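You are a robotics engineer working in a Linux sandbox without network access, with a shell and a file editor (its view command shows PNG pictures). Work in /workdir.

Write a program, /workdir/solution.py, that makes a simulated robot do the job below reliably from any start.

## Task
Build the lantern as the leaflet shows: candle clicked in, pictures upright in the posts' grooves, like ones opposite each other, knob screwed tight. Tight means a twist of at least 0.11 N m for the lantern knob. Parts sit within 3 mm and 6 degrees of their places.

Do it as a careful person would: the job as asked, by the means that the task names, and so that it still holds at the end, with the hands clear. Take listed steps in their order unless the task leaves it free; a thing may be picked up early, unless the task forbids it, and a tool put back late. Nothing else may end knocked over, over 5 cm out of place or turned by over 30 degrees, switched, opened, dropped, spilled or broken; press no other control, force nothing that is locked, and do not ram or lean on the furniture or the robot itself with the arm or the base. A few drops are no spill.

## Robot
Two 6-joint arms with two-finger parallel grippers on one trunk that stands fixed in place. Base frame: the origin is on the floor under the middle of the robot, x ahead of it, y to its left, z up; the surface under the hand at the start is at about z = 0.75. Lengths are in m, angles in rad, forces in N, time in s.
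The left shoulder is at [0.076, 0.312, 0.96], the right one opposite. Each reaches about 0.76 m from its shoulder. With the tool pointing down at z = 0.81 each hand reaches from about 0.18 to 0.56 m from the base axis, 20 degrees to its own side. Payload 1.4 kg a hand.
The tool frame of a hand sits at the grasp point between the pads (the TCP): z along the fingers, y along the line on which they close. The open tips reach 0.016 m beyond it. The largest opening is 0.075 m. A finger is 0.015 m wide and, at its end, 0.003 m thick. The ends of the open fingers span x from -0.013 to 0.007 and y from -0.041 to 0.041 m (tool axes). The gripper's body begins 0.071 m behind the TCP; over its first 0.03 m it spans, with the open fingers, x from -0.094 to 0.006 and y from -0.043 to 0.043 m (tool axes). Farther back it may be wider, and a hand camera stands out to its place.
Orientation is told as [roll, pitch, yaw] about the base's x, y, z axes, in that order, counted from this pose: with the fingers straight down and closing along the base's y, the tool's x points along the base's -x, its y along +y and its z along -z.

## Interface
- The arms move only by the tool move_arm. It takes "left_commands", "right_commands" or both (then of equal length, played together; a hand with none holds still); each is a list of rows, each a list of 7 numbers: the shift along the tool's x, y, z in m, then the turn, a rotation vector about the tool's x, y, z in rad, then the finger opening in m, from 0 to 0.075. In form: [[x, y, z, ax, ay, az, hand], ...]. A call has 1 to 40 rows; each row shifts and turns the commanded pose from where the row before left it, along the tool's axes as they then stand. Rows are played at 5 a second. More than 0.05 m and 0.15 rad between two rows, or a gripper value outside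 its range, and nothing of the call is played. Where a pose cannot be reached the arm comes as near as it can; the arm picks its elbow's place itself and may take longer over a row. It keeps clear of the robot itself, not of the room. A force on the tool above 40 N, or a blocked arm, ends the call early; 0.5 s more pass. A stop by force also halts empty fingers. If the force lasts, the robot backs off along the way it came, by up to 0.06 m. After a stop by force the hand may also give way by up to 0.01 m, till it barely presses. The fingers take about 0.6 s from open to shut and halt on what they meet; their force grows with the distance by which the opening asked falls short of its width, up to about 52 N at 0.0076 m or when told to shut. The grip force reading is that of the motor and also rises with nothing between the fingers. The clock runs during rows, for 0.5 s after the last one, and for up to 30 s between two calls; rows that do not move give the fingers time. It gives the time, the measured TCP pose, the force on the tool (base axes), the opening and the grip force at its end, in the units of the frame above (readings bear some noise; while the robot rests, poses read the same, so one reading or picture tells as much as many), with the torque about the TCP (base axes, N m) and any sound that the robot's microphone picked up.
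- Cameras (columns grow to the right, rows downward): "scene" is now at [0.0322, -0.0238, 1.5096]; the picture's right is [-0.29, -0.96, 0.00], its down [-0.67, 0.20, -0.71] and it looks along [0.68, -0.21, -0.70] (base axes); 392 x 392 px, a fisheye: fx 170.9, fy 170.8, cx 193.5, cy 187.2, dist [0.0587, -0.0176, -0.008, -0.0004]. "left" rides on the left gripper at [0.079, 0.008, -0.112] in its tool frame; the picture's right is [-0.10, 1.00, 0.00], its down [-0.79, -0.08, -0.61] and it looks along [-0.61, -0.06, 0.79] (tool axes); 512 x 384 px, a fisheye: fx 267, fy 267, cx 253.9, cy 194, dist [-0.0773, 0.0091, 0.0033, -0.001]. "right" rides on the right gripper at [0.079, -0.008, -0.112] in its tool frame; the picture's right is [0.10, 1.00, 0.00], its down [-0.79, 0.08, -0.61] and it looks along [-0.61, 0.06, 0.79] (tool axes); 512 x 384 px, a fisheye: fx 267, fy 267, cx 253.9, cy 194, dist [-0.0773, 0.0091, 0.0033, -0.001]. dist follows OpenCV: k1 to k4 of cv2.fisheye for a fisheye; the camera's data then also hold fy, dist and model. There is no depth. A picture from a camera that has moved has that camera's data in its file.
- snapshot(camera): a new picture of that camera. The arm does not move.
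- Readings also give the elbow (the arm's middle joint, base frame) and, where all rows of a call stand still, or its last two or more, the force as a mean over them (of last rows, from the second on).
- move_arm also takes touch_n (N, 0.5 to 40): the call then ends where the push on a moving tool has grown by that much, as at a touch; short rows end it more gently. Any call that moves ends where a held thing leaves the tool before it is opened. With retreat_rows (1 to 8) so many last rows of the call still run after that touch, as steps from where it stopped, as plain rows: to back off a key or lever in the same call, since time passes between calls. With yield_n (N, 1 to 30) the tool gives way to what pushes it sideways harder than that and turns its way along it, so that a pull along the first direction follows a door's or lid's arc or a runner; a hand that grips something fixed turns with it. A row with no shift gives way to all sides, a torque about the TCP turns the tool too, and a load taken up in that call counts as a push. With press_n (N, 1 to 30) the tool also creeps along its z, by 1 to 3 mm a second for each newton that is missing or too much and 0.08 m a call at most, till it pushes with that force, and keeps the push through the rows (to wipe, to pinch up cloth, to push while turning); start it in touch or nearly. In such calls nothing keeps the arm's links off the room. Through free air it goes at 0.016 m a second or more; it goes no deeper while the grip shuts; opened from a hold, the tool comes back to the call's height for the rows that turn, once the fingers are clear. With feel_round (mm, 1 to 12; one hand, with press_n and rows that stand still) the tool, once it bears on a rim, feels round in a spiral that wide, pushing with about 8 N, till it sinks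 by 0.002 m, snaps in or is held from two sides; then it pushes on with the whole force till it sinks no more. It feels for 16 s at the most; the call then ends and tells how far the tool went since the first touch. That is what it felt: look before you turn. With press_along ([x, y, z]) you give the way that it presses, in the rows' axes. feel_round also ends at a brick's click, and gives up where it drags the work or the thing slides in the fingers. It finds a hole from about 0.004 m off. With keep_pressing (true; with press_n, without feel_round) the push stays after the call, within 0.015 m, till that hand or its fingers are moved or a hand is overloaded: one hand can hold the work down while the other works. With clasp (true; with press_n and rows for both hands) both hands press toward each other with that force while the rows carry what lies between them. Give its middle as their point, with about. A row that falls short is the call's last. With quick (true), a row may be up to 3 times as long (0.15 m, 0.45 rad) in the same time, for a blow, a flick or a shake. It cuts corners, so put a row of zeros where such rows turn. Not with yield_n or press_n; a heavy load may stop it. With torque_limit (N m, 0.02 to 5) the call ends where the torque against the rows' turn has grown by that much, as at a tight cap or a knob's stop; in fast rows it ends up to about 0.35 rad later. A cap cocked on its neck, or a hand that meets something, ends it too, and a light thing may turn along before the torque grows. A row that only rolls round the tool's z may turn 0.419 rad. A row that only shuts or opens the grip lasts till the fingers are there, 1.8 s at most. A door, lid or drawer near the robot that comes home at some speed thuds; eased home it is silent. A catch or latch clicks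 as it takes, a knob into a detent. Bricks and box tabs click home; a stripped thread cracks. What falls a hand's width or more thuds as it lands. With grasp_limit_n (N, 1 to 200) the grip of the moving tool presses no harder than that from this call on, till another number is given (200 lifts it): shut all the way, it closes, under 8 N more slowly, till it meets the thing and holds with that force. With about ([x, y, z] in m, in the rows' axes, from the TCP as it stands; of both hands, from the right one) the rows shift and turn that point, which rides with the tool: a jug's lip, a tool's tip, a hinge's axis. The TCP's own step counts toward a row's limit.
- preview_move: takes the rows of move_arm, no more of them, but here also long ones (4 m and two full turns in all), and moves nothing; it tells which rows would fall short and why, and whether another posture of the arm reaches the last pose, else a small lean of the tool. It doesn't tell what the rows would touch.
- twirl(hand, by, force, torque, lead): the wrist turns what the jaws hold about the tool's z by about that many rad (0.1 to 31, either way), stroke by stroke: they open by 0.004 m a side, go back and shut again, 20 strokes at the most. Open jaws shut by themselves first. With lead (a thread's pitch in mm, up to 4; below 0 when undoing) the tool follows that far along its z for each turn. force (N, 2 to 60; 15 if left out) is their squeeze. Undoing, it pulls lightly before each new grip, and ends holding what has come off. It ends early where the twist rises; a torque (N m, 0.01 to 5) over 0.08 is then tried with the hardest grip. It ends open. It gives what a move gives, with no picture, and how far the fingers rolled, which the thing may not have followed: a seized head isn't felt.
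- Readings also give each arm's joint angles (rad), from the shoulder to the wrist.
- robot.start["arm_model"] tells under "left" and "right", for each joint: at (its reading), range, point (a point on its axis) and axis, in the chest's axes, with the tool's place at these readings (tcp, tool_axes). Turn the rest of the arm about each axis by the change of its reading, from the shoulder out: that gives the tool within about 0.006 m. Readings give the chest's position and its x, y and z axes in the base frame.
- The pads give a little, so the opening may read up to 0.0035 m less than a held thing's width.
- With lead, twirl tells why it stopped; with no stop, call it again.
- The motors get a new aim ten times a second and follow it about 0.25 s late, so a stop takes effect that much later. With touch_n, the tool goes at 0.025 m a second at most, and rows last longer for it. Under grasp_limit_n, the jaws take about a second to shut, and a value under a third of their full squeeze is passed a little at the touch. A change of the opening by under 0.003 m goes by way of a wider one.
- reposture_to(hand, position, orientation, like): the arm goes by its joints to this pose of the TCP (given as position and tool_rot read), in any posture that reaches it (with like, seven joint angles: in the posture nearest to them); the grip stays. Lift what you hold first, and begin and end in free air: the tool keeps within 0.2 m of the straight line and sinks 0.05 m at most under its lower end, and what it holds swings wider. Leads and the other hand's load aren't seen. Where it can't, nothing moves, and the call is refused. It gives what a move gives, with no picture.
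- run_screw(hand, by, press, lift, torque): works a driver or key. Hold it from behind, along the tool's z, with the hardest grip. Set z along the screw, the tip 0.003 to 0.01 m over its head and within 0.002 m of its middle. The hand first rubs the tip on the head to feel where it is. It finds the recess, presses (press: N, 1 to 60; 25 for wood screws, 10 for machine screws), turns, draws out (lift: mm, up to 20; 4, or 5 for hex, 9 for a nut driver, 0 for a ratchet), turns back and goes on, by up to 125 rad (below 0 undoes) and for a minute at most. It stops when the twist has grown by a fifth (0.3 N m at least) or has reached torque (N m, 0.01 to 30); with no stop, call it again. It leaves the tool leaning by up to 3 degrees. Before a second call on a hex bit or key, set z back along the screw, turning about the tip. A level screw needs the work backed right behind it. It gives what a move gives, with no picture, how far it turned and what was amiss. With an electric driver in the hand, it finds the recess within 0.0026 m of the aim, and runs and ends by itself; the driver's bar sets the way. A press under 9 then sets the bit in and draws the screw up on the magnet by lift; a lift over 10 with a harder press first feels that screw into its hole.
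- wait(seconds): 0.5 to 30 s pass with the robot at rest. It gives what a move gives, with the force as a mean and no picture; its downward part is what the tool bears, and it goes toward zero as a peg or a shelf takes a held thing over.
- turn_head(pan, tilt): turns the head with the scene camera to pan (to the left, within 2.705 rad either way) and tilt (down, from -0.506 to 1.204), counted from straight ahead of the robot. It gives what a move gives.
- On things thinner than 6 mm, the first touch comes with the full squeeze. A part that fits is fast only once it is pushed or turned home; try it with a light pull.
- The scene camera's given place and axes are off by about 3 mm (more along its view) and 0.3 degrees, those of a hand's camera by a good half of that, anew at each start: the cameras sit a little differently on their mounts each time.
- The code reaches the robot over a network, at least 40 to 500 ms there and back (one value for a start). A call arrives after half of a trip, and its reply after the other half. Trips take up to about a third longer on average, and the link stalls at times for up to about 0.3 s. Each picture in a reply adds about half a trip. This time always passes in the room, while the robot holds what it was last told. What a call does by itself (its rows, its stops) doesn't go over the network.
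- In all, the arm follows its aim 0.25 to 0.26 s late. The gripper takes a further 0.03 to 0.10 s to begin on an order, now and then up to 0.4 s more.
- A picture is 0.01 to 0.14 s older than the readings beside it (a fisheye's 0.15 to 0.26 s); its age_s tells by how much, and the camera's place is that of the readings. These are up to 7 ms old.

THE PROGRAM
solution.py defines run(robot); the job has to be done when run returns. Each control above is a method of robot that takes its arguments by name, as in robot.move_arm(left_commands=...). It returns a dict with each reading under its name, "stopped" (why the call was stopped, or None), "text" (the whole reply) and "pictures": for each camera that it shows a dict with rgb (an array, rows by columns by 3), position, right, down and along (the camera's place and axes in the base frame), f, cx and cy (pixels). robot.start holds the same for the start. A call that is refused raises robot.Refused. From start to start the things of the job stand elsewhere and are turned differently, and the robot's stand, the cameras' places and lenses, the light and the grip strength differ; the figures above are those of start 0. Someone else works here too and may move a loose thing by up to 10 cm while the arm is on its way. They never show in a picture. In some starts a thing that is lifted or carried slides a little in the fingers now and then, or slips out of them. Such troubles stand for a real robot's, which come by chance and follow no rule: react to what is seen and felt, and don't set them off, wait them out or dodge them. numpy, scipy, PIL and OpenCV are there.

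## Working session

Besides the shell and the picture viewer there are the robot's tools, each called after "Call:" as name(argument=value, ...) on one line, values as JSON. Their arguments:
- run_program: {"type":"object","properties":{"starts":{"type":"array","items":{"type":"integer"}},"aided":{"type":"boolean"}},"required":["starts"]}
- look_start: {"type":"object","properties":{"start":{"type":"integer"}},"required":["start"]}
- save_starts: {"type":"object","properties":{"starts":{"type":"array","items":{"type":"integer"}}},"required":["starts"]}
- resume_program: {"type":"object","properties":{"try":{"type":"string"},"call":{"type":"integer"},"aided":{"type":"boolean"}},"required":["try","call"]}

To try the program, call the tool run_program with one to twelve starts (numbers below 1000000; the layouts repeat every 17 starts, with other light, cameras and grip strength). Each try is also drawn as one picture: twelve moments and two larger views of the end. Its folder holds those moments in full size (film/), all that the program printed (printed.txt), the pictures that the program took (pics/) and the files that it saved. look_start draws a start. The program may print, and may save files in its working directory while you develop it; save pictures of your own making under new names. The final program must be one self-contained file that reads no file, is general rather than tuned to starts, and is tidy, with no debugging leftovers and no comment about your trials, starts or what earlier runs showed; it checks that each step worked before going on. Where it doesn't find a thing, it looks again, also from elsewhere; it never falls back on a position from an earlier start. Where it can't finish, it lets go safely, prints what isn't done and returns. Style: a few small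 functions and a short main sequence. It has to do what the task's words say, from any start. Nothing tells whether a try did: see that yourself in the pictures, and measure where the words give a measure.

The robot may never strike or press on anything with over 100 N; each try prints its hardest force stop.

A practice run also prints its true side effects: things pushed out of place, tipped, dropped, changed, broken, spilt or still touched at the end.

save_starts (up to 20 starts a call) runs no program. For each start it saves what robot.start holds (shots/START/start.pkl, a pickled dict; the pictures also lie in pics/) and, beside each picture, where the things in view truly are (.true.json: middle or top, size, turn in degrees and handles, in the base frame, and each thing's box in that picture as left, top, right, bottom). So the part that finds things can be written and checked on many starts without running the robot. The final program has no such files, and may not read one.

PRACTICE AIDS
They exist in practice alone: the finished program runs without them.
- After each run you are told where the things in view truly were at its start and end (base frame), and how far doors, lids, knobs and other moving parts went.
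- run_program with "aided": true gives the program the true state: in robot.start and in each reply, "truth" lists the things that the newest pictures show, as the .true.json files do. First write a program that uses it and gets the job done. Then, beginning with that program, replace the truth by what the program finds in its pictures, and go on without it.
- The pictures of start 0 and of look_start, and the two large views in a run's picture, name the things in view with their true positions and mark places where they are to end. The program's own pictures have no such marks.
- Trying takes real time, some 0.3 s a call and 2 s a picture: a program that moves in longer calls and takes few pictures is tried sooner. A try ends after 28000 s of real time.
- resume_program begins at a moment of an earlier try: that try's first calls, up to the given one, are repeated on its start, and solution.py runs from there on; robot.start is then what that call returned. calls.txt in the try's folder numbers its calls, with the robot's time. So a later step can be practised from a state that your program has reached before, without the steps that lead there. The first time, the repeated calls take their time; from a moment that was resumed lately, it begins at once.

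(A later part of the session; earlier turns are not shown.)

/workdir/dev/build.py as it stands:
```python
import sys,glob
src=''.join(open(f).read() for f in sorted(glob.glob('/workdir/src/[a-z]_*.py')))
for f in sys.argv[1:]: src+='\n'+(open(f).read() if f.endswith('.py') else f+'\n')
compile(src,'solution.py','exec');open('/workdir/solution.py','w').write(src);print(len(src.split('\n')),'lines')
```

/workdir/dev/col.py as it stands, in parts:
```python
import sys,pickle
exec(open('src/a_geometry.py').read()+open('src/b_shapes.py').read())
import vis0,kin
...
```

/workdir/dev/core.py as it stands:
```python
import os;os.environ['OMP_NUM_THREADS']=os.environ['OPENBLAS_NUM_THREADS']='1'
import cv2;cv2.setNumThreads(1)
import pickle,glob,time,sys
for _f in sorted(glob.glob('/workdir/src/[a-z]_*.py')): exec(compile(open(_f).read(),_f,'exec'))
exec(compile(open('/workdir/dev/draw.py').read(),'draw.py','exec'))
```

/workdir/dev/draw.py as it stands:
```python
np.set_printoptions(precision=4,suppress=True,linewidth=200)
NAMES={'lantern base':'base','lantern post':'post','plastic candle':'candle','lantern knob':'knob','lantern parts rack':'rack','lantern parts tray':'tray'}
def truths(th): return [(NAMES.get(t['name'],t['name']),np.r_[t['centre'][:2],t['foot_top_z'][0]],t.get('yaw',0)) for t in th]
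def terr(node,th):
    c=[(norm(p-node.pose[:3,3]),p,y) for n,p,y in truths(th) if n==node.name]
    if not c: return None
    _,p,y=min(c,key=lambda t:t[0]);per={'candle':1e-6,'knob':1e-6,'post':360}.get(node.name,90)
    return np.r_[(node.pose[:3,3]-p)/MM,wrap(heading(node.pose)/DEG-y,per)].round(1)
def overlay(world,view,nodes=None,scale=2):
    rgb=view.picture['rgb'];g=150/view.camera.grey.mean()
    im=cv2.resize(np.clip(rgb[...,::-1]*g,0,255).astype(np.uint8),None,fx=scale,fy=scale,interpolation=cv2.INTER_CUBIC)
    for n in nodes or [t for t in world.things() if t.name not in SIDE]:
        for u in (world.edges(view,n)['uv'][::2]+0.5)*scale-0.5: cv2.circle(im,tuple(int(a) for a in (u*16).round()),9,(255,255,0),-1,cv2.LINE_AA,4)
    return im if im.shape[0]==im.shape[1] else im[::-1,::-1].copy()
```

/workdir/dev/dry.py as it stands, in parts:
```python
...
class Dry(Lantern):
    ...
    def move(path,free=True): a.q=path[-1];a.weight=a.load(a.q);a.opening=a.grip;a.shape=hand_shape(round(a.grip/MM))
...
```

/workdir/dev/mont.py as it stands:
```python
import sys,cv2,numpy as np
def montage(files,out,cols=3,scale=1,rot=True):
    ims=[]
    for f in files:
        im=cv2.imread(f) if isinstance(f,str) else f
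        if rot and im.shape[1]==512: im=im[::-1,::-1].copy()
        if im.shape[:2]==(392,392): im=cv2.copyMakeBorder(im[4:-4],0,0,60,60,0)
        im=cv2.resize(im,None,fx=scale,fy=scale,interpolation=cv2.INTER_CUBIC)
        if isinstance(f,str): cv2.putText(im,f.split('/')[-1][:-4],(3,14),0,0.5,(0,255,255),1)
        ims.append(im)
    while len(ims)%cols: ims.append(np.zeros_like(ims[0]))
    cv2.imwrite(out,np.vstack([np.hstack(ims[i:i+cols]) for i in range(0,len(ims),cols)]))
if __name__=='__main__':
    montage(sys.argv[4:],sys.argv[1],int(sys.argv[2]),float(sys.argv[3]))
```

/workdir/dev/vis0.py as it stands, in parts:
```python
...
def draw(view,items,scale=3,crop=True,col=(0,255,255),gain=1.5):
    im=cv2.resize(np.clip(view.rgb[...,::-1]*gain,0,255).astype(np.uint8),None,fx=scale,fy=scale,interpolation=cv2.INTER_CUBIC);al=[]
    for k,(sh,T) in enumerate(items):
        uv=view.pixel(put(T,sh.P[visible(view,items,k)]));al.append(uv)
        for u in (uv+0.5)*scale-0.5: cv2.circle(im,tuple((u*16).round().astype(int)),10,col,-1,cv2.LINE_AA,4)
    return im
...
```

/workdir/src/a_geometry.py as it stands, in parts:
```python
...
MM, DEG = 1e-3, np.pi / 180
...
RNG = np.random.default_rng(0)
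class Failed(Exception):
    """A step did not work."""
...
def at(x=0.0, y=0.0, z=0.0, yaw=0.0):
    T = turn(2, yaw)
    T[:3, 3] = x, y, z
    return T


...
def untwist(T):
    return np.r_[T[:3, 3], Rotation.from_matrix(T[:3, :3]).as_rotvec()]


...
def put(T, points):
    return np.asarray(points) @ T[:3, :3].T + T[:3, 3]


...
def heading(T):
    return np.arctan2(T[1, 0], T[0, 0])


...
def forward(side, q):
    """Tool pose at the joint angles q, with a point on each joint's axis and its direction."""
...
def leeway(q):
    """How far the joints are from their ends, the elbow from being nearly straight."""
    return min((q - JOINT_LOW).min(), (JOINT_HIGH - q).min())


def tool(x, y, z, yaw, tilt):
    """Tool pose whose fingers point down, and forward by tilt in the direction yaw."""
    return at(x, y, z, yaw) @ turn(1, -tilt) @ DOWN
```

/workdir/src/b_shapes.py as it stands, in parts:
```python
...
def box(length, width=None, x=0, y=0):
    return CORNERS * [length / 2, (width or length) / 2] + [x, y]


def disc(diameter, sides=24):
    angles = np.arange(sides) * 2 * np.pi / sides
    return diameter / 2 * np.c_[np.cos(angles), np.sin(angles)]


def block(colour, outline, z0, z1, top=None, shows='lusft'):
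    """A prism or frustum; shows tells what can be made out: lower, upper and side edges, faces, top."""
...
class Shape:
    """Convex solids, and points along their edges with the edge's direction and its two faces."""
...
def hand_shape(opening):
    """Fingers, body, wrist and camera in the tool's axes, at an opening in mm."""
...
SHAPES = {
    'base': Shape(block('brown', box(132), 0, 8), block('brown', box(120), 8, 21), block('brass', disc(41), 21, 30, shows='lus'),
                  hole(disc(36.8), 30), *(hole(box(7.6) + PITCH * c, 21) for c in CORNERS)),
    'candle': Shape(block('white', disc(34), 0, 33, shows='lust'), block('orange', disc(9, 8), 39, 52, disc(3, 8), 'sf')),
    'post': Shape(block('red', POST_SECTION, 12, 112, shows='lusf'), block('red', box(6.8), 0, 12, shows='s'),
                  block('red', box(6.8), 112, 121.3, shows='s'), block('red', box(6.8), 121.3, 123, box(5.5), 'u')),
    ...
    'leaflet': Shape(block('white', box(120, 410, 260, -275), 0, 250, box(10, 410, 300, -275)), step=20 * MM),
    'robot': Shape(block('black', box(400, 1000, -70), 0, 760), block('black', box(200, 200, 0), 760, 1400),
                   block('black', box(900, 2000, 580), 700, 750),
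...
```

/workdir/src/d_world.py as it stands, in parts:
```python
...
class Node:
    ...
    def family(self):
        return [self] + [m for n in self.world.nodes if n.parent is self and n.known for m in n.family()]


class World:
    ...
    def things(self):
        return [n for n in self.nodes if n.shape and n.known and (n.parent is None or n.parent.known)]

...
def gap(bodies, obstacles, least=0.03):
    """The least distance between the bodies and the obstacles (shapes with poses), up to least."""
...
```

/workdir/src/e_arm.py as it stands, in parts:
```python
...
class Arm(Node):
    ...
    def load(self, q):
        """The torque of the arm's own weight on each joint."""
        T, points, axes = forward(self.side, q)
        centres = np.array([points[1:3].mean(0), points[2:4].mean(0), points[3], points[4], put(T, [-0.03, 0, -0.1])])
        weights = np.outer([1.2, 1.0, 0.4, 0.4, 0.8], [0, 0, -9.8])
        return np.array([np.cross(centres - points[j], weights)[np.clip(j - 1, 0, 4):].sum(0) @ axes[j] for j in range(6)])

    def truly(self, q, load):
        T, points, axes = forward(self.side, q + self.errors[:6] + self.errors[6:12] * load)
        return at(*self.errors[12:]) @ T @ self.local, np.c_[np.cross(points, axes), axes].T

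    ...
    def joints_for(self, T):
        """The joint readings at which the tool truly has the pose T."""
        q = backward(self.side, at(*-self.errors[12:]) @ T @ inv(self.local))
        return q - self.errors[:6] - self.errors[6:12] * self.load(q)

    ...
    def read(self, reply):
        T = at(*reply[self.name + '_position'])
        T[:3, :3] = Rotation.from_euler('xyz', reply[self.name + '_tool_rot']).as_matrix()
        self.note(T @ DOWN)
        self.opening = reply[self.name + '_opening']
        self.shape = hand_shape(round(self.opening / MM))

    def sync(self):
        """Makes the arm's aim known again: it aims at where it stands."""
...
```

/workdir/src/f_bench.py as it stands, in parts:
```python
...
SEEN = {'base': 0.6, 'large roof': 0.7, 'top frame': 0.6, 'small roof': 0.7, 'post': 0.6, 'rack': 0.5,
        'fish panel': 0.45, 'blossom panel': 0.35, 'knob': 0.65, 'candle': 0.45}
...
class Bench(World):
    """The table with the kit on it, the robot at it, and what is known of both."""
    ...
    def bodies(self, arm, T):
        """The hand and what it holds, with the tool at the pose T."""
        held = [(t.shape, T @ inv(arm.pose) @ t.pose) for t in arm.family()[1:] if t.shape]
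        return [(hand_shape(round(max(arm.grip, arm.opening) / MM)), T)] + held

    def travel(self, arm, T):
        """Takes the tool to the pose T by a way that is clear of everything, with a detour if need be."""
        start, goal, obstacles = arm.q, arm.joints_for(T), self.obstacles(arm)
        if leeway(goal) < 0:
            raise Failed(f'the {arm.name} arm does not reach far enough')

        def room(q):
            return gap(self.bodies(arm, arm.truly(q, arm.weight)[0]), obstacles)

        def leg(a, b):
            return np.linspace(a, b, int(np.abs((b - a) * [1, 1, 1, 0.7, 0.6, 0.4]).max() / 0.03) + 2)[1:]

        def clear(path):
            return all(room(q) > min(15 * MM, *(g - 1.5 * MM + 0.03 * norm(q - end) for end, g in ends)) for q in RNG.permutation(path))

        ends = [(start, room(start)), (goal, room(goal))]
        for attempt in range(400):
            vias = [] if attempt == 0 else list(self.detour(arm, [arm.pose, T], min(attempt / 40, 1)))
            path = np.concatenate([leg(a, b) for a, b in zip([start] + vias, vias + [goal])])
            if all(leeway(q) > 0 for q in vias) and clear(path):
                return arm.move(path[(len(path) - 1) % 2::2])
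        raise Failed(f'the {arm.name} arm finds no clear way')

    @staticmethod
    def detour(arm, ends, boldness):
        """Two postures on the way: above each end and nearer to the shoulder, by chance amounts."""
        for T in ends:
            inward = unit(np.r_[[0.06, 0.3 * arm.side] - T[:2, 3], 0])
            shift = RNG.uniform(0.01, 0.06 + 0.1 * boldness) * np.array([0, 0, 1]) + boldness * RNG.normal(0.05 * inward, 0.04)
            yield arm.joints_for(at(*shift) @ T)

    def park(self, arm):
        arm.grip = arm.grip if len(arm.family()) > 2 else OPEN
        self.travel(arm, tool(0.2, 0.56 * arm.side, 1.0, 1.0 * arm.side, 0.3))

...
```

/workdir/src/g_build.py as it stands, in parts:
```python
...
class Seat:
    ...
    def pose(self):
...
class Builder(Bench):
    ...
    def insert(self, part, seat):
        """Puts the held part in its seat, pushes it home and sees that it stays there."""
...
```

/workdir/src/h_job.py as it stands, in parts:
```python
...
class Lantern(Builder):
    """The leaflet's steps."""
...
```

```bash
cd /workdir; cat > /tmp/d.py <<'E'
import sys;sys.path.insert(0,'/workdir/dev')
src=open('/workdir/dev/dry.py').read()
a,b_=src.split("for s in map(int")
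exec(a)
tr=Dry.travel
def travel(s,arm,T):
    try: return tr(s,arm,T)
    except Failed:
        print('\nfrom',arm.pose[:3,3],arm.q,'to',T[:3,3],arm.joints_for(T))
        for nm,U in(('start',arm.pose),('goal',T)):
            print(nm,[(t.name,round(gap(s.bodies(arm,U),[(t.shape,t.pose)])/MM,1)) for t in s.things() if t not in arm.family() and gap(s.bodies(arm,U),[(t.shape,t.pose)])<0.025])
        raise
Dry.travel=travel
ho=Dry.holds
def holds(s,arm,part,pose,lift,leans=(0,)):
    r=ho(s,arm,part,pose,lift,leans)
    if part.name=='fish panel' and arm.side==1 and sys.argv[1]=='5': print('\n',pose[:2,3].round(3),{k:round(float(v[0]),1) for k,v in r.items()},end='')
    return r
Dry.holds=holds
exec("for s in map(int"+b_)
E
python3 /tmp/d.py 11 | tail -n +2 | cut -c1-400 & python3 /tmp/d.py 5 | tail -n +2| sort -u | cut -c1-300; wait
```

```text
  FAILED give up [34s 75]
 [ 0.264 -0.179] {}
 [ 0.264 -0.179] {} fish :r3.2 t15 87>-20the left camera finds no place to look from
 [ 0.296 -0.092] {(0, 15): 1.7, (0, 20): 0.9, (0, 25): 0.8}
 [0.341 0.117] {(0, 0): 2.3, (0, 5): 4.1, (180, 0): 1.4, (180, 5): 1.1, (180, 10): 0.9, (180, 15): 0.7, (180, 20): 0.7, (180, 25): 0.6, (180, 30): 0.7, (180, 35): 0.8, (180, 40): 1.0, (180, 45): 1.3, (180, 50): 1.6}
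 [0.393 0.114] {(0, 0): 2.0, (0, 5): 2.0, (0, 10): 2.5, (0, 15): 6.9, (180, 0): 1.4, (180, 5): 1.1, (180, 10): 0.9, (180, 15): 0.8, (180, 20): 0.7, (180, 25): 0.7, (180, 30): 0.7, (180, 35): 0.8, (180, 40): 1.0, (180, 45): 1.3, (180, 50): 1.6}
```

```bash
cd /workdir; cat > dev/x3.py <<'E'
import pickle
def run(robot):
    b=Bench(robot);LOG=[]
    for a in b.arms: a.sync();b.park(a)
    a=b.arms[0];a.travel=None
    b.travel(a,tool(0.4,0.05,0.98,-0.6,0.5));T0=forward(1,a.aim)[0]
    for y,z,yaw,tilt in itertools.product((-0.18,-0.1,0,0.1,0.3),(0.79,0.88),(0,-45),(20,40)):
        lo,hi=0.14,0.42;txt=''
        for k in range(4):
            x=(lo+hi)/2;T=tool(x,y,z,yaw*DEG,tilt*DEG);U=tool(0.36,y*0.7,z+0.05,yaw*DEG,tilt*DEG)
            r=robot.preview_move(left_commands=[[*untwist(inv(p)@q).tolist(),0.03] for p,q in((T0,U),(U,T))])['text']
            if 'body' in r or 'itself' in r: lo=x;txt=r
            else: hi=x
        LOG.append((y,z,yaw,tilt,lo,hi,txt,r))
    pickle.dump(LOG,open('log.pkl','wb'))
E
python3 dev/build.py dev/x3.py
```

```text
1156 lines
```

Call:
run_program(starts=[1])

```text
start 1: the program ran to its end; ended at 46 s after 165 calls; force stops 0; side effects: none; picture: runs/012_start1/film.png
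truly, at the start (base frame, m): lantern base middle [0.355, -0.03, 0.765], turned 79.0 degrees; lantern post middle [0.308, 0.148, 0.819], turned -91.0 degrees; lantern post middle [0.36, 0.147, 0.819], turned 89.0 degrees; lantern post middle [0.412, 0.146, 0.819], turned -1.0 degrees; lantern post middle [0.464, 0.145, 0.819], turned 179.0 degrees; blossom panel middle [0.308, 0.273, 0.806], turned -91.0 degrees; fish panel middle [0.36, 0.272, 0.806], turned -91.0 degrees; blossom panel middle [0.464, 0.27, 0.806], turned -91.0 degrees; fish panel middle [0.412, 0.271, 0.806], turned -91.0 degrees; top frame middle [0.318, -0.254, 0.798], turned -167.0 degrees; large roof middle [0.474, -0.22, 0.772], turned -90.0 degrees; small roof middle [0.474, -0.37, 0.769], turned -90.0 degrees; plastic candle middle [0.231, 0.179, 0.776], turned -180.0 degrees; lantern knob middle [0.262, -0.362, 0.773], turned -116.0 degrees; lantern parts rack middle [0.409, 0.231, 0.76], turned -91.0 degrees; lantern parts tray middle [0.4, -0.28, 0.755], turned -90.0 degrees
truly, at the end (base frame, m): lantern base middle [0.355, -0.03, 0.765], turned 79.0 degrees; lantern post middle [0.308, 0.148, 0.819], turned -91.0 degrees; lantern post middle [0.36, 0.147, 0.819], turned 89.0 degrees; lantern post middle [0.412, 0.146, 0.819], turned -1.0 degrees; lantern post middle [0.464, 0.145, 0.819], turned 179.0 degrees; blossom panel middle [0.308, 0.273, 0.806], turned -91.0 degrees; fish panel middle [0.36, 0.272, 0.806], turned -91.0 degrees; blossom panel middle [0.464, 0.27, 0.806], turned -91.0 degrees; fish panel middle [0.412, 0.271, 0.806], turned -91.0 degrees; top frame middle [0.318, -0.254, 0.798], turned -167.0 degrees; large roof middle [0.474, -0.22, 0.772], turned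 -90.0 degrees; small roof middle [0.474, -0.37, 0.769], turned -90.0 degrees; plastic candle middle [0.231, 0.179, 0.776], turned -180.0 degrees; lantern knob middle [0.262, -0.362, 0.773], turned -116.0 degrees; red plug middle [0.28, -0.518, 0.756], turned 90.0 degrees; yellow plug middle [0.322, -0.533, 0.756], turned 90.0 degrees
```

```bash
cd /workdir; cat > /tmp/d.py <<'E'
import sys;sys.path.insert(0,'/workdir/dev')
from core import *
L=pickle.load(open('/workdir/runs/012_start1/log.pkl','rb'))
for y,z,yaw,tilt,lo,hi,txt,r in L:
    T=tool(hi,y,z,yaw*DEG,tilt*DEG);c=put(T,[0.09,0,-0.137]);w=put(T,[-0.044,0,-0.166])
    print(y,z,yaw,tilt,f'x {hi:.3f} cam',c.round(2),'wrist',w.round(2),f'gap {gap([(hand_shape(30),T)],[(SHAPES["robot"],np.eye(4))],0.2)/MM:.0f}' if lo>0.14 else 'free')
print({t[6][:330] for t in L[:3]})
E
python3 /tmp/d.py
```

```text
-0.18 0.79 0 20 x 0.280 cam [ 0.15 -0.18  0.89] wrist [ 0.26 -0.18  0.96] gap 23
-0.18 0.79 0 40 x 0.333 cam [ 0.18 -0.18  0.84] wrist [ 0.26 -0.18  0.95] gap 24
-0.18 0.79 -45 20 x 0.245 cam [ 0.15 -0.09  0.89] wrist [ 0.23 -0.17  0.96] gap 18
-0.18 0.79 -45 40 x 0.280 cam [ 0.17 -0.07  0.84] wrist [ 0.23 -0.13  0.95] gap 24
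-0.18 0.88 0 20 x 0.158 cam [ 0.03 -0.18  0.98] wrist [ 0.14 -0.18  1.05] free
-0.18 0.88 0 40 x 0.158 cam [ 0.   -0.18  0.93] wrist [ 0.08 -0.18  1.04] free
-0.18 0.88 -45 20 x 0.158 cam [ 0.06 -0.09  0.98] wrist [ 0.15 -0.17  1.05] free
-0.18 0.88 -45 40 x 0.158 cam [ 0.05 -0.07  0.93] wrist [ 0.11 -0.13  1.04] free
-0.1 0.79 0 20 x 0.297 cam [ 0.17 -0.1   0.89] wrist [ 0.28 -0.1   0.96] gap 23
-0.1 0.79 0 40 x 0.333 cam [ 0.18 -0.1   0.84] wrist [ 0.26 -0.1   0.95] gap 24
-0.1 0.79 -45 20 x 0.263 cam [ 0.17 -0.01  0.89] wrist [ 0.25 -0.09  0.96] gap 23
-0.1 0.79 -45 40 x 0.280 cam [0.17 0.01 0.84] wrist [ 0.23 -0.05  0.95] gap 24
-0.1 0.88 0 20 x 0.158 cam [ 0.03 -0.1   0.98] wrist [ 0.14 -0.1   1.05] free
-0.1 0.88 0 40 x 0.158 cam [ 0.   -0.1   0.93] wrist [ 0.08 -0.1   1.04] free
-0.1 0.88 -45 20 x 0.158 cam [ 0.06 -0.01  0.98] wrist [ 0.15 -0.09  1.05] free
-0.1 0.88 -45 40 x 0.158 cam [0.05 0.01 0.93] wrist [ 0.11 -0.05  1.04] free
0 0.79 0 20 x 0.297 cam [0.17 0.   0.89] wrist [0.28 0.   0.96] gap 23
0 0.79 0 40 x 0.333 cam [0.18 0.   0.84] wrist [0.26 0.   0.95] gap 24
0 0.79 -45 20 x 0.263 cam [0.17 0.09 0.89] wrist [0.25 0.01 0.96] gap 23
0 0.79 -45 40 x 0.280 cam [0.17 0.11 0.84] wrist [0.23 0.05 0.95] gap 24
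0 0.88 0 20 x 0.158 cam [0.03 0.   0.98] wrist [0.14 0.   1.05] free
0 0.88 0 40 x 0.158 cam [0.   0.   0.93] wrist [0.08 0.   1.04] free
0 0.88 -45 20 x 0.158 cam [0.06 0.09 0.98] wrist [0.15 0.01 1.05] free
0 0.88 -45 40 x 0.158 cam [0.05 0.11 0.93] wrist [0.11 0.05 1.04] free
0.1 0.79 0 20 x 0.297 cam [0.17 0.1  0.89] wrist [0.28 0.1  0.96] gap 23
0.1 0.79 0 40 x 0.333 cam [0.18 0.1  0.84] wrist [0.26 0.1  0.95] gap 24
0.1 0.79 -45 20 x 0.263 cam [0.17 0.19 0.89] wrist [0.25 0.11 0.96] gap 23
0.1 0.79 -45 40 x 0.280 cam [0.17 0.21 0.84] wrist [0.23 0.15 0.95] gap 24
0.1 0.88 0 20 x 0.158 cam [0.03 0.1  0.98] wrist [0.14 0.1  1.05] free
0.1 0.88 0 40 x 0.158 cam [0.   0.1  0.93] wrist [0.08 0.1  1.04] free
0.1 0.88 -45 20 x 0.158 cam [0.06 0.19 0.98] wrist [0.15 0.11 1.05] free
0.1 0.88 -45 40 x 0.158 cam [0.05 0.21 0.93] wrist [0.11 0.15 1.04] free
0.3 0.79 0 20 x 0.280 cam [0.15 0.3  0.89] wrist [0.26 0.3  0.96] gap 7
0.3 0.79 0 40 x 0.333 cam [0.18 0.3  0.84] wrist [0.26 0.3  0.95] gap 24
0.3 0.79 -45 20 x 0.263 cam [0.17 0.39 0.89] wrist [0.25 0.31 0.96] gap 23
0.3 0.79 -45 40 x 0.280 cam [0.17 0.41 0.84] wrist [0.23 0.35 0.95] gap 24
0.3 0.88 0 20 x 0.280 cam [0.15 0.3  0.98] wrist [0.26 0.3  1.05] gap 7
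0.3 0.88 0 40 x 0.280 cam [0.12 0.3  0.93] wrist [0.21 0.3  1.04] gap -18
0.3 0.88 -45 20 x 0.193 cam [0.1  0.39 0.98] wrist [0.18 0.31 1.05] gap 17
0.3 0.88 -45 40 x 0.193 cam [0.08 0.41 0.93] wrist [0.14 0.35 1.04] gap 2
{"left hand would fall short: row 2 (row 2: the arm would meet the robot's body; short by 0.004 m and 0.0 rad; no clear posture reaches the last pose from here; it does with the tool turned by [-0.175, 0.192, -0.07] rad about the base axes)", "left hand would fall short: row 2 (row 2: the arm would meet the robot's body; short by 0.013 m and 0.0 rad; no clear posture reaches the last pose from here; it does with the tool turned by [-0.14, 0.192, -0.122] rad about the base axes)", "left hand would fall short: row 2 (row 2: the arm would meet the robot's body; short by 0.005 m and 0.0 rad; no clear posture reaches the last pose from here; it does with the tool turned by [0.0, 0.262, -0.07] rad about the base axes)"}
```

```bash
cd /workdir; python3 - <<'E'
import pickle,collections
L=pickle.load(open('/workdir/runs/012_start1/log.pkl','rb'))
for t in L:
    if t[1]==0.88 and t[0] in(-0.1,0,0.3): print(t[:4],t[7][:150])
E
python3 dev/mont.py dev/a.png 1 1.6 runs/012_start1/film/$(ls runs/012_start1/film | sed -n 6p); ls runs/012_start1/film
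```

```text
(-0.1, 0.88, 0, 20) every row is in reach
(-0.1, 0.88, 0, 40) every row is in reach
(-0.1, 0.88, -45, 20) every row is in reach
(-0.1, 0.88, -45, 40) every row is in reach
(0, 0.88, 0, 20) every row is in reach
(0, 0.88, 0, 40) every row is in reach
(0, 0.88, -45, 20) every row is in reach
(0, 0.88, -45, 40) every row is in reach
(0.3, 0.88, 0, 20) left hand would fall short: row 2 (row 2: the arm would meet the robot's body; short by 0.006 m and 0.0 rad; no clear posture reaches the last pose fr
(0.3, 0.88, 0, 40) left hand would fall short: row 2 (row 2: the arm would meet the robot's body; short by 0.024 m and 0.0 rad; no clear posture reaches the last pose fr
(0.3, 0.88, -45, 20) every row is in reach
(0.3, 0.88, -45, 40) every row is in reach
00_0s.png
01_7s.png
02_7s.png
03_14s.png
04_21s.png
05_26s.png
06_26s.png
07_31s.png
08_37s.png
09_42s.png
10_42s.png
11_46s.png
```

View /workdir/runs/012_start1/film.png

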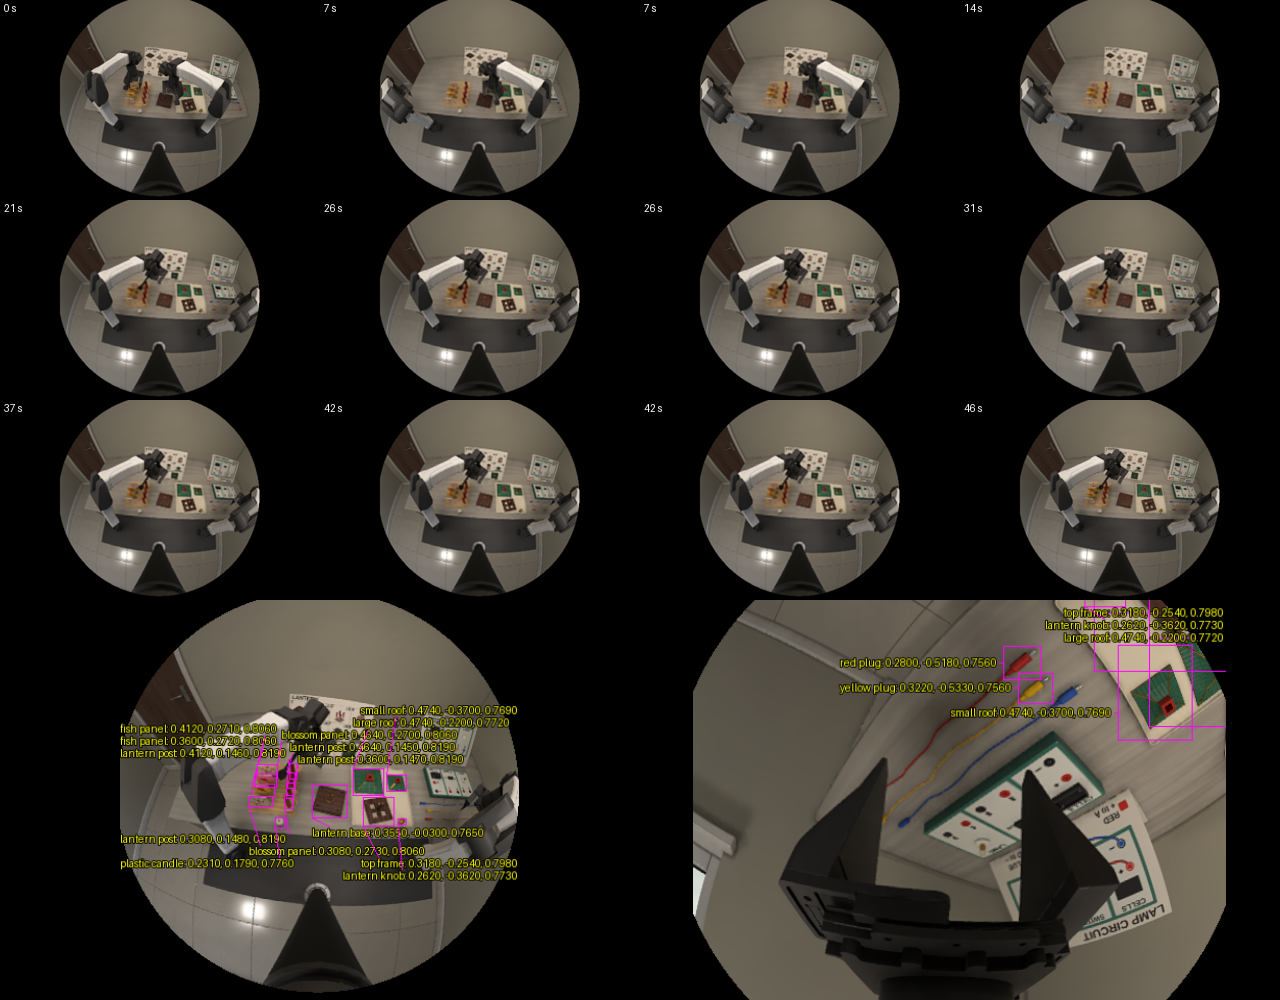

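```bash
cd /workdir; python3 - <<'E'
s=open('src/b_shapes.py').read()
a=s.index("    'robot': Shape(")
s=s[:a]+"""    'robot': Shape(block('black', box(400, 1000, -45), 700, 890), block('black', box(100, 100, -60), 890, 1400),
                   block('black', box(900, 2000, 580), 700, 750),
                   *(block('black', disc(130, 8) + [60, y], 890, 1020) for y in (300, -300)), step=50 * MM),
}
"""
open('src/b_shapes.py','w').write(s)
E
python3 dev/dry.py 0 1 2 4 6 8 10 11 >/tmp/o1 & python3 dev/dry.py 5 7 9 12 13 14 15 16 > /tmp/o2; wait; cat /tmp/o1 /tmp/o2 | sed -E 's/ (post|bloss|fish |top f|large|small|knob|candl):[lr]1\.[0-9] t[0-9]* [-0-9>]*//g'
```

```text
0: base:r1.1 t30 36>55 @ [0.41 0.01] 10 0.5 bloss:l6.3 t25 -90>-80 fish :l2.1 t30 -90>10 fish :l2.4 t25 -90>10 [28s 134]
1: base:r1.0 t20 34>45 @ [0.34 0.02] 0 0.4 [23s 134]
2: base:l1.0 t30 -33>-70 @ [ 0.31 -0.11] -10 0.5 fish :l2.5 t35 -93>-10 [27s 134]
4: base:r1.0 t30 35>40 @ [0.44 0.04] 10 0.4 [31s 134]
6: candl:l2.6 t30 -47>30 base:r1.2 t30 28>15 @ [ 0.38 -0.06] 0 0.5 bloss:l3.7 t35 -93>-90 fish :l2.3 t35 -93>0 [28s 139]
8: @ [ 0.44 -0.  ] 5 0.5 bloss:l2.3 t35 -93>5 bloss:l6.4 t25 -93>5 fish :l2.8 t40 -93>-85 fish :l2.6 t20 -93>-85 [22s 129]
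10: knob:l2.5 t30 -30>30 base:r1.6 t40 33>45 @ [0.38 0.01] 0 0.4 bloss:l3.4 t25 -88>0 [27s 139]
11: base:l1.1 t30 -25>-45 @ [0.38 0.  ] 0 0.4 bloss:l3.6 t20 -91>0the left arm finds no clear way
  FAILED give up [19s 65]
5: base:r1.2 t20 18>55 @ [ 0.28 -0.14] -20 0.5 candl:r4.0 t10 35>55 bloss:l2.0 t35 -93>-20 fish :l2.2 t40 -93>-110 [36s 134]
7: base:l1.0 t30 -65>-60 @ [ 0.31 -0.05] 0 0.5 candl:l2.1 t10 -131>-60 knob:r2.6 t50 0>45 [36s 134]
9: top f:l2.5 t25 -30>0 base:r1.1 t30 23>75 @ [ 0.36 -0.01] 0 0.4 bloss:l2.4 t20 -90>-90the left arm finds no clear way
  FAILED give up [25s 70]
12: base:l1.0 t30 -35>-70 @ [ 0.31 -0.06] -10 0.4 [36s 134]
13: base:l1.0 t30 -19>-45 @ [ 0.38 -0.02] 0 0.4 [25s 134]
14: base:l1.0 t30 -38>-70 @ [ 0.31 -0.07] -10 0.4 [25s 134]
15: base:r1.0 t20 42>35 @ [ 0.32 -0.09] -10 0.4 [23s 134]
16: base:r1.1 t20 54>35 @ [ 0.31 -0.07] -10 0.4 [22s 134]
```

```bash
cd /workdir; cat > /tmp/d.py <<'E'
import sys;sys.path.insert(0,'/workdir/dev')
src=open('/workdir/dev/dry.py').read()
a,b_=src.split("for s in map(int")
exec(a)
tr=Dry.travel;N=[0]
de=Dry.detour
def detour(*a): N[0]+=1;return de(*a)
Dry.detour=staticmethod(detour)
def travel(s,arm,T):
    N[0]=0;P,q=arm.pose,arm.q;G={nm:[(t.name,round(gap(s.bodies(arm,U),[(t.shape,t.pose)])/MM,1)) for t in s.things() if t not in arm.family() and gap(s.bodies(arm,U),[(t.shape,t.pose)])<0.02] for nm,U in(('start',P),('goal',T))}
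    try: return tr(s,arm,T)
    finally:
        if N[0]>15: print('\n',N[0],'from',P[:3,3].round(2),q.round(2),'to',T[:3,3].round(2),arm.joints_for(T).round(2),G)
Dry.travel=travel
exec("for s in map(int"+b_)
E
python3 /tmp/d.py 11 >/tmp/o1 & python3 /tmp/d.py 9 >/tmp/o2; wait; cat /tmp/o1 /tmp/o2 | sed 's/np.float64//g' | grep from | cut -c1-330
```

```text
 34 from [0.36 0.24 0.81] [0.21 0.12 2.48 0.   1.67 0.17] to [0.37 0.01 0.82] [ 0.75  0.46  1.95  0.19  1.55 -0.03] {'start': [('rack', (10.9)), ('blossom panel', (14.0))], 'goal': [('base', (12.0))]}
 29 from [0.5  0.14 0.89] [0.36 0.57 1.44 0.69 1.71 0.31] to [ 0.32 -0.04  0.89] [0.97 0.51 1.53 0.83 1.93 0.92] {'start': [('rack', (12.9))], 'goal': [('base', (12.0))]}
 346 from [0.56 0.27 0.88] [ 0.02  0.94  0.81  1.32  1.22 -1.57] to [0.37 0.05 0.99] [0.7  0.37 1.32 1.17 1.79 0.67] {'start': [('rack', (10.6))], 'goal': [('post', (12.0)), ('post', (12.0))]}
 18 from [ 0.39 -0.21  0.85] [0.29 0.17 2.21 0.32 1.63 0.14] to [0.37 0.   0.96] [0.83 0.46 1.31 1.04 1.89 0.78] {'start': [], 'goal': [('post', (12.0)), ('post', (12.0)), ('post', (12.0)), ('post', (12.0))]}
 16 from [ 0.54 -0.19  0.82] [0.22 0.69 1.58 0.34 1.61 0.07] to [0.37 0.   1.01] [0.85 0.42 1.18 1.16 1.96 0.78] {'start': [], 'goal': [('top frame', (12.0))]}
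 51 from [0.37 0.01 0.84] [0.77 0.45 1.83 0.41 1.68 0.23] to [0.44 0.56 0.83] [-0.64  0.63  1.57  0.56  1.32 -0.59] {'start': [], 'goal': [('robot', (15.0))]}
 306 from [0.55 0.26 0.88] [ 0.04  0.95  0.8   1.36  1.22 -1.53] to [ 0.32 -0.    0.99] [ 0.83  0.36  1.32  1.18  1.34 -0.71] {'start': [('rack', (11.0))], 'goal': [('post', (12.0)), ('post', (12.0))]}
```

```bash
cd /workdir; python3 - <<'E'
s=open('src/f_bench.py').read()
a=s.index("    def travel(");b=s.index("    def park(")
s=s[:a]+'''    def travel(self, arm, T):
        """Takes the tool to the pose T by a clear way: ways grow from both ends, by chance, till two can be joined."""
        start, goal, obstacles = arm.q, arm.joints_for(T), self.obstacles(arm)
        if leeway(goal) < 0:
            raise Failed(f'the {arm.name} arm does not reach far enough')

        def room(q):
            return gap(self.bodies(arm, arm.truly(q, arm.weight)[0]), obstacles, 16 * MM)

        def leg(a, b):
            return np.linspace(a, b, int(np.abs((b - a) * [1, 1, 1, 0.7, 0.6, 0.4]).max() / 0.025) + 2)[1:]

        def clear(a, b):
            return all(room(q) > min(15 * MM, *(g - 1.5 * MM + 0.03 * norm(q - end) for end, g in ends)) for q in RNG.permutation(leg(a, b)))

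        ends, ways = [(start, room(start)), (goal, room(goal))], ([[start]], [[goal]])
        for attempt in range(600):
            mine, theirs = ways[attempt % 2], ways[1 - attempt % 2]
            way = mine[int(len(mine) * RNG.random() ** 2)]
            if attempt:
                shift = RNG.normal([0, 0, 0.05], min(0.005 * attempt, 0.06))
                way = way + [arm.joints_for(at(*shift) @ arm.truly(way[-1], arm.weight)[0])]
                if leeway(way[-1]) < 0 or not clear(way[-2], way[-1]):
                    continue
                mine.append(way)
            for other in (theirs[0], theirs[-1]):
                if clear(way[-1], other[-1]):
                    stops = (way + other[::-1])[::-1 if attempt % 2 else 1]
                    return arm.move(np.concatenate([leg(a, b)[::-2][::-1] for a, b in zip(stops, stops[1:])]))
        raise Failed(f'the {arm.name} arm finds no clear way')

'''+s[b:]
open('src/f_bench.py','w').write(s)
E
python3 dev/dry.py 0 11 8 >/tmp/o1 & python3 dev/dry.py 9 5 6 > /tmp/o2; wait; cat /tmp/o1 /tmp/o2 | sed -E 's/ (post|bloss|fish |top f|large|small|knob|candl):[lr]1\.[0-9] t[0-9]* [-0-9>]*//g'
cat > dev/hooks.py <<'E'
# ---- dev hooks
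import pickle,time,traceback,os,builtins,re
np.set_printoptions(precision=2,suppress=True,linewidth=200)
class Spy:
    def __init__(s,robot): s.r=robot;s.n=0;s.truth={};s.t=0;s.last=None;s.log=[]
    def __getattr__(s,k):
        f=getattr(s.r,k)
        if k in('start','Refused'): return f
        def call(**a):
            s.n+=1;r=f(**a);s.t=r.get('t',s.t);s.last=r
            if r.get('truth') is not None and k=='snapshot': s.truth=r['truth']
            for m in re.findall(r'(?:sound|heard|microphone)[^\n]*',r['text']): print('   SOUND',m)
            if r.get('stopped') or 'out of reach' in r['text']: print('   STOP',k,r.get('stopped'),r['text'][:300].replace('\n',' '))
            return r
        return call
def hook(cls,name,before=None,after=None):
    f=getattr(cls,name)
    def g(s,*a,**k):
        if before: before(s,*a,**k)
        r=f(s,*a,**k)
        if after: after(s,r,*a,**k)
        return r
    setattr(cls,name,g)
SPY=None;B=None;SC=[];NL=[0]
def say(*a): print(f'[{SPY.n} {SPY.t:.0f}s]',*a)
def rel(part,seat): return untwist(inv(seat.pose)@part.pose)*np.repeat([1/MM,1/DEG],3)
hook(Bench,'fit',after=lambda s,r,view,nodes,needed=np.inf,share=0: SC.append((nodes[0],r)) if r is not None and needed<9 else 0)
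def looked(s,view,arm):
    NL[0]+=1
    say(f'look {NL[0]} {arm.name}',' '.join(f"{n.name[:3]}{r:.2f}{'' if r>=SEEN[n.name] else '!'}" for n,r in SC));SC.clear()
    os.makedirs('ov',exist_ok=True);cv2.imwrite(f'ov/{NL[0]:03d}.jpg',overlay(s,view,[t for t in s.things() if t.name in SEEN]),[1,92])
hook(Bench,'look',after=looked)
hook(Bench,'locate',before=lambda s,p:say('locate',p.name,p.known))
hook(Bench,'spot',after=lambda s,r,v,p:say('spot',p.name,p.known and p.pose[:2,3].round(3).tolist()))
hook(Bench,'read_rack',after=lambda s,r,v:say('rack',[round(heading(p.pose)/DEG) for p in s.posts],[p.name[:4] for p in s.panels]))
def took(s,r,part,seat): a=part.parent;say('took',part.name,a.name,'opening',a.opening,'tilt',round(np.arccos(-a.pose[2,2])/DEG),'in hand',untwist(inv(G0[0])@part.local)*np.repeat([1/MM,1/DEG],3))
G0=[0]
hook(Builder,'hold',before=lambda s,arm,part,local:G0.__setitem__(0,local))
hook(Builder,'take',before=lambda s,p,seat:say('TAKE',p.name,p.pose[:3,3].round(3).tolist()),after=took)
hook(Builder,'align',after=lambda s,r,part,seat,h,o:say('aligned',h,np.array(o)/MM,rel(part,seat)))
hook(Builder,'height',after=lambda s,r,part,seat:say('  at',rel(part,seat)))
hook(Builder,'release',before=lambda s,part,seat:say('release',rel(part,seat),SPY.last.get(part.parent.name+'_wrist_force')))
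hook(Builder,'insert',after=lambda s,r,part,seat:say('INSERTED',part.name,rel(part,seat)))
NP=[0]
hook(Arm,'play',after=lambda s,r,*a,**k:SPY.log.append((SPY.n,s.name,s.aim,s.q,s.centre,s.way,SPY.last.get(s.name+'_wrist_force'))))
def dev_run(robot,steps):
    global SPY,B
    SPY=Spy(robot);t=time.time()
    try:
        B=Lantern(SPY)
        for step in steps: say('STEP',step);getattr(B,step)()
    except Exception: traceback.print_exc(file=__import__('sys').stdout)
    pickle.dump(SPY.log,open('log.pkl','wb'));say('end, real',round(time.time()-t),'cpu',round(time.process_time()))
E
cat > dev/b.sh <<'E'
cd /workdir; python3 dev/build.py dev/draw.py dev/hooks.py "def run(robot): dev_run(robot,'$1'.split())"
E
sh dev/b.sh "survey place_base insert_candle insert_posts"
```

```text
0: base:r1.1 t30 36>55 @ [0.41 0.01] 10 0.5 bloss:l6.3 t25 -90>-80 fish :l2.1 t30 -90>10 fish :l2.4 t25 -90>10 [20s 134]
11: base:l1.1 t30 -25>-45 @ [0.38 0.  ] 0 0.4 bloss:l3.6 t20 -91>0 [21s 134]
8: @ [ 0.44 -0.  ] 5 0.5 bloss:l2.3 t35 -93>5 bloss:l6.4 t25 -93>5 fish :l2.8 t40 -93>-85 fish :l2.6 t20 -93>-85 [20s 129]
9: top f:l2.5 t25 -30>0 base:r1.1 t30 23>75 @ [ 0.36 -0.01] 0 0.4 bloss:l2.4 t20 -90>-90 [26s 139]
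5: base:r1.2 t20 18>55 @ [ 0.28 -0.14] -20 0.5 candl:r4.0 t10 35>55 bloss:l2.0 t35 -93>-20 fish :l2.2 t40 -93>-110 [26s 134]
6: candl:l2.6 t30 -47>30 base:r1.2 t30 28>15 @ [ 0.38 -0.06] 0 0.5 bloss:l3.7 t35 -93>-90 fish :l2.3 t35 -93>0 [38s 139]
1211 lines
```

Call:
run_program(starts=[1])

```text
start 1: the program ran to its end; ended at 178 s after 59 calls; force stops 0; side effects: none; picture: runs/013_start1/film.png
truly, at the start (base frame, m): lantern base middle [0.355, -0.03, 0.765], turned 79.0 degrees; lantern post middle [0.308, 0.148, 0.819], turned -91.0 degrees; lantern post middle [0.36, 0.147, 0.819], turned 89.0 degrees; lantern post middle [0.412, 0.146, 0.819], turned -1.0 degrees; lantern post middle [0.464, 0.145, 0.819], turned 179.0 degrees; blossom panel middle [0.308, 0.273, 0.806], turned -91.0 degrees; fish panel middle [0.36, 0.272, 0.806], turned -91.0 degrees; blossom panel middle [0.464, 0.27, 0.806], turned -91.0 degrees; fish panel middle [0.412, 0.271, 0.806], turned -91.0 degrees; top frame middle [0.318, -0.254, 0.798], turned -167.0 degrees; large roof middle [0.474, -0.22, 0.772], turned -90.0 degrees; small roof middle [0.474, -0.37, 0.769], turned -90.0 degrees; plastic candle middle [0.231, 0.179, 0.776], turned -180.0 degrees; lantern knob middle [0.262, -0.362, 0.773], turned -116.0 degrees; lantern parts rack middle [0.409, 0.231, 0.76], turned -91.0 degrees; lantern parts tray middle [0.4, -0.28, 0.755], turned -90.0 degrees
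truly, at the end (base frame, m): lantern base middle [0.339, 0.023, 0.765], turned 90.0 degrees; lantern post middle [0.308, 0.148, 0.819], turned -91.0 degrees; lantern post middle [0.36, 0.147, 0.819], turned 89.0 degrees; lantern post middle [0.412, 0.146, 0.819], turned -1.0 degrees; blossom panel middle [0.308, 0.273, 0.806], turned -91.0 degrees; fish panel middle [0.36, 0.272, 0.806], turned -91.0 degrees; blossom panel middle [0.464, 0.27, 0.806], turned -91.0 degrees; fish panel middle [0.412, 0.271, 0.806], turned -91.0 degrees; top frame middle [0.314, -0.223, 0.798], turned -167.0 degrees; large roof middle [0.474, -0.22, 0.772], turned -90.0 degrees; small roof middle [0.474, -0.37, 0.769], turned -90.0 degrees; plastic candle middle [0.231, 0.179, 0.776], turned -180.0 degrees; lantern knob middle [0.262, -0.362, 0.773], turned -116.0 degrees; lantern parts rack middle [0.409, 0.231, 0.76], turned -91.0 degrees; red plug middle [0.28, -0.518, 0.756], turned 90.0 degrees; yellow plug middle [0.322, -0.533, 0.756], turned 90.0 degrees
P place_base
[19 64s] TAKE base [0.357, -0.033, 0.75]
[21 70s] look 7 right bas0.88 lar1.03 pos1.11 can0.75
[23 72s] look 8 right bas0.89 lar1.00 rac0.68 can0.74
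[27 77s] look 9 right bas0.84 lar1.01 pos1.21 rac0.68 can0.76
[27 77s] took base right opening 0.0411 tilt 18 in hand [-0.61 -1.14 -0.09 -0.12 -0.01 -0.2 ]
[29 79s] look 10 right bas0.80 rac0.82 can0.75
[33 87s] release [ 0.    0.   -0.07  0.1   0.06 -0.  ] [-1.1, -0.5, 6.7]
[37 92s] look 11 right bas0.92 pos1.00 pos1.00 pos0.99 rac0.67 fis0.73 can0.74
[37 92s] STEP insert_candle
[37 92s] TAKE candle [0.231, 0.178, 0.75]
[41 109s] look 12 left bas0.80 pos0.79 pos1.03 pos1.01 pos1.01 rac0.57 blo0.57 can0.11!
the candle is not where it was
[41 109s] locate candle True
[43 115s] look 13 left bas0.76 pos0.61 pos0.79 rac0.59 fis0.92 fis1.05 blo0.51 can0.77
[43 115s] TAKE candle [0.231, 0.178, 0.751]
[45 123s] look 14 left bas0.82 pos0.78 pos1.04 pos1.01 pos1.02 rac0.57 blo0.58 can0.10!
the candle is not where it was
[45 123s] locate candle True
[47 130s] look 15 left bas0.77 pos0.61 pos0.77 rac0.59 fis1.00 blo0.52 can0.72
[47 130s] TAKE candle [0.231, 0.178, 0.75]
[49 139s] look 16 left bas0.82 pos0.78 pos1.04 pos1.00 pos1.02 rac0.56 blo0.55 can0.09!
the candle is not where it was
[49 139s] locate candle True
[51 146s] look 17 left bas0.77 pos0.63 pos0.80 rac0.57 fis1.00 fis1.06 blo0.55 can0.77
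[51 146s] TAKE candle [0.231, 0.178, 0.75]
[53 154s] look 18 left bas0.79 pos0.79 pos1.04 pos1.00 pos1.02 rac0.56 blo0.58 can0.17!
the candle is not where it was
[53 154s] locate candle True
[55 162s] look 19 left bas0.78 pos0.64 pos0.76 rac0.58 fis1.01 fis1.06 blo0.53 can0.76
[55 162s] TAKE candle [0.231, 0.178, 0.75]
[57 170s] look 20 left bas0.82 pos0.77 pos1.03 pos1.01 pos1.02 rac0.56 blo0.56 can0.06!
the candle is not where it was
[57 170s] locate candle True
[59 177s] look 21 left bas0.77 pos0.61 pos0.75 rac0.58 fis1.02 fis1.05 blo0.55 can0.77
Traceback (most recent call last):
  File "solution.py", line 1206, in dev_run
    for step in steps: say('STEP',step);getattr(B,step)()
                                        ~~~~~~~~~~~~~~~^^
  File "solution.py", line 1112, in insert_candle
    self.attempt(self.candle, Seat(self.base, at(z=0.021)), self.insert)
    ~~~~~~~~~~~~^^^^^^^^^^^^^^^^^^^^^^^^^^^^^^^^^^^^^^^^^^^^^^^^^^^^^^^^
  File "solution.py", line 1073, in attempt
    raise Failed(f'the {part.name} is not in its place')
<run_path>.Failed: the candle is not in its place
[59 177s] end, real 224 cpu 32
```

```bash
cd /workdir; head -24 runs/013_start1/printed.txt; ls runs/013_start1; python3 - <<'E'
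import cv2,numpy as np
cv2.imwrite('/workdir/dev/a.png',np.hstack([cv2.imread(f'/workdir/runs/013_start1/ov/{i:03d}.jpg') for i in(12,8)]))
E
```

```text
[0 0s] STEP survey
[6 18s] spot rack [0.41, 0.232]
[6 18s] spot base [0.356, -0.028]
[6 18s] spot top frame [0.32, -0.254]
[6 18s] spot large roof [0.479, -0.221]
[6 18s] spot small roof [0.48, -0.372]
[6 18s] spot knob [0.264, -0.363]
[6 18s] spot candle [0.239, 0.187]
[6 18s] locate base True
[8 33s] look 1 right bas0.93 lar1.06 pos1.33 rac0.65 can0.74
[11 44s] look 2 left bas0.82 pos1.05 pos0.90 pos0.98 pos1.02 rac0.74 fis0.80 blo0.51
[11 44s] locate rack True
[13 51s] look 3 left bas0.86 pos0.71 pos0.97 pos1.00 rac0.76 fis0.77 fis0.78 blo0.63 blo0.71
[15 56s] look 4 left pos0.64 pos1.03 pos1.01 pos0.97 rac0.67 fis0.77 fis0.87 blo0.60 blo0.63 can0.83
[17 59s] look 5 left pos0.75 pos1.08 pos1.02 pos0.67 rac0.72 fis0.91 fis0.77 blo0.44 blo0.62 can0.79
[17 59s] rack [178, 0, 1, 180] ['blos', 'fish', 'fish', 'blos']
[17 59s] locate top frame True
[19 64s] look 6 right bas0.89 lar1.08 top0.88 sma1.06 kno0.77
[19 64s] STEP place_base
[19 64s] TAKE base [0.357, -0.033, 0.75]
[21 70s] look 7 right bas0.88 lar1.03 pos1.11 can0.75
[23 72s] look 8 right bas0.89 lar1.00 rac0.68 can0.74
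[27 77s] look 9 right bas0.84 lar1.01 pos1.21 rac0.68 can0.76
[27 77s] took base right opening 0.0411 tilt 18 in hand [-0.61 -1.14 -0.09 -0.12 -0.01 -0.2 ]
calls.txt
film
film.png
log.pkl
ov
pics
printed.txt
solution.py
```

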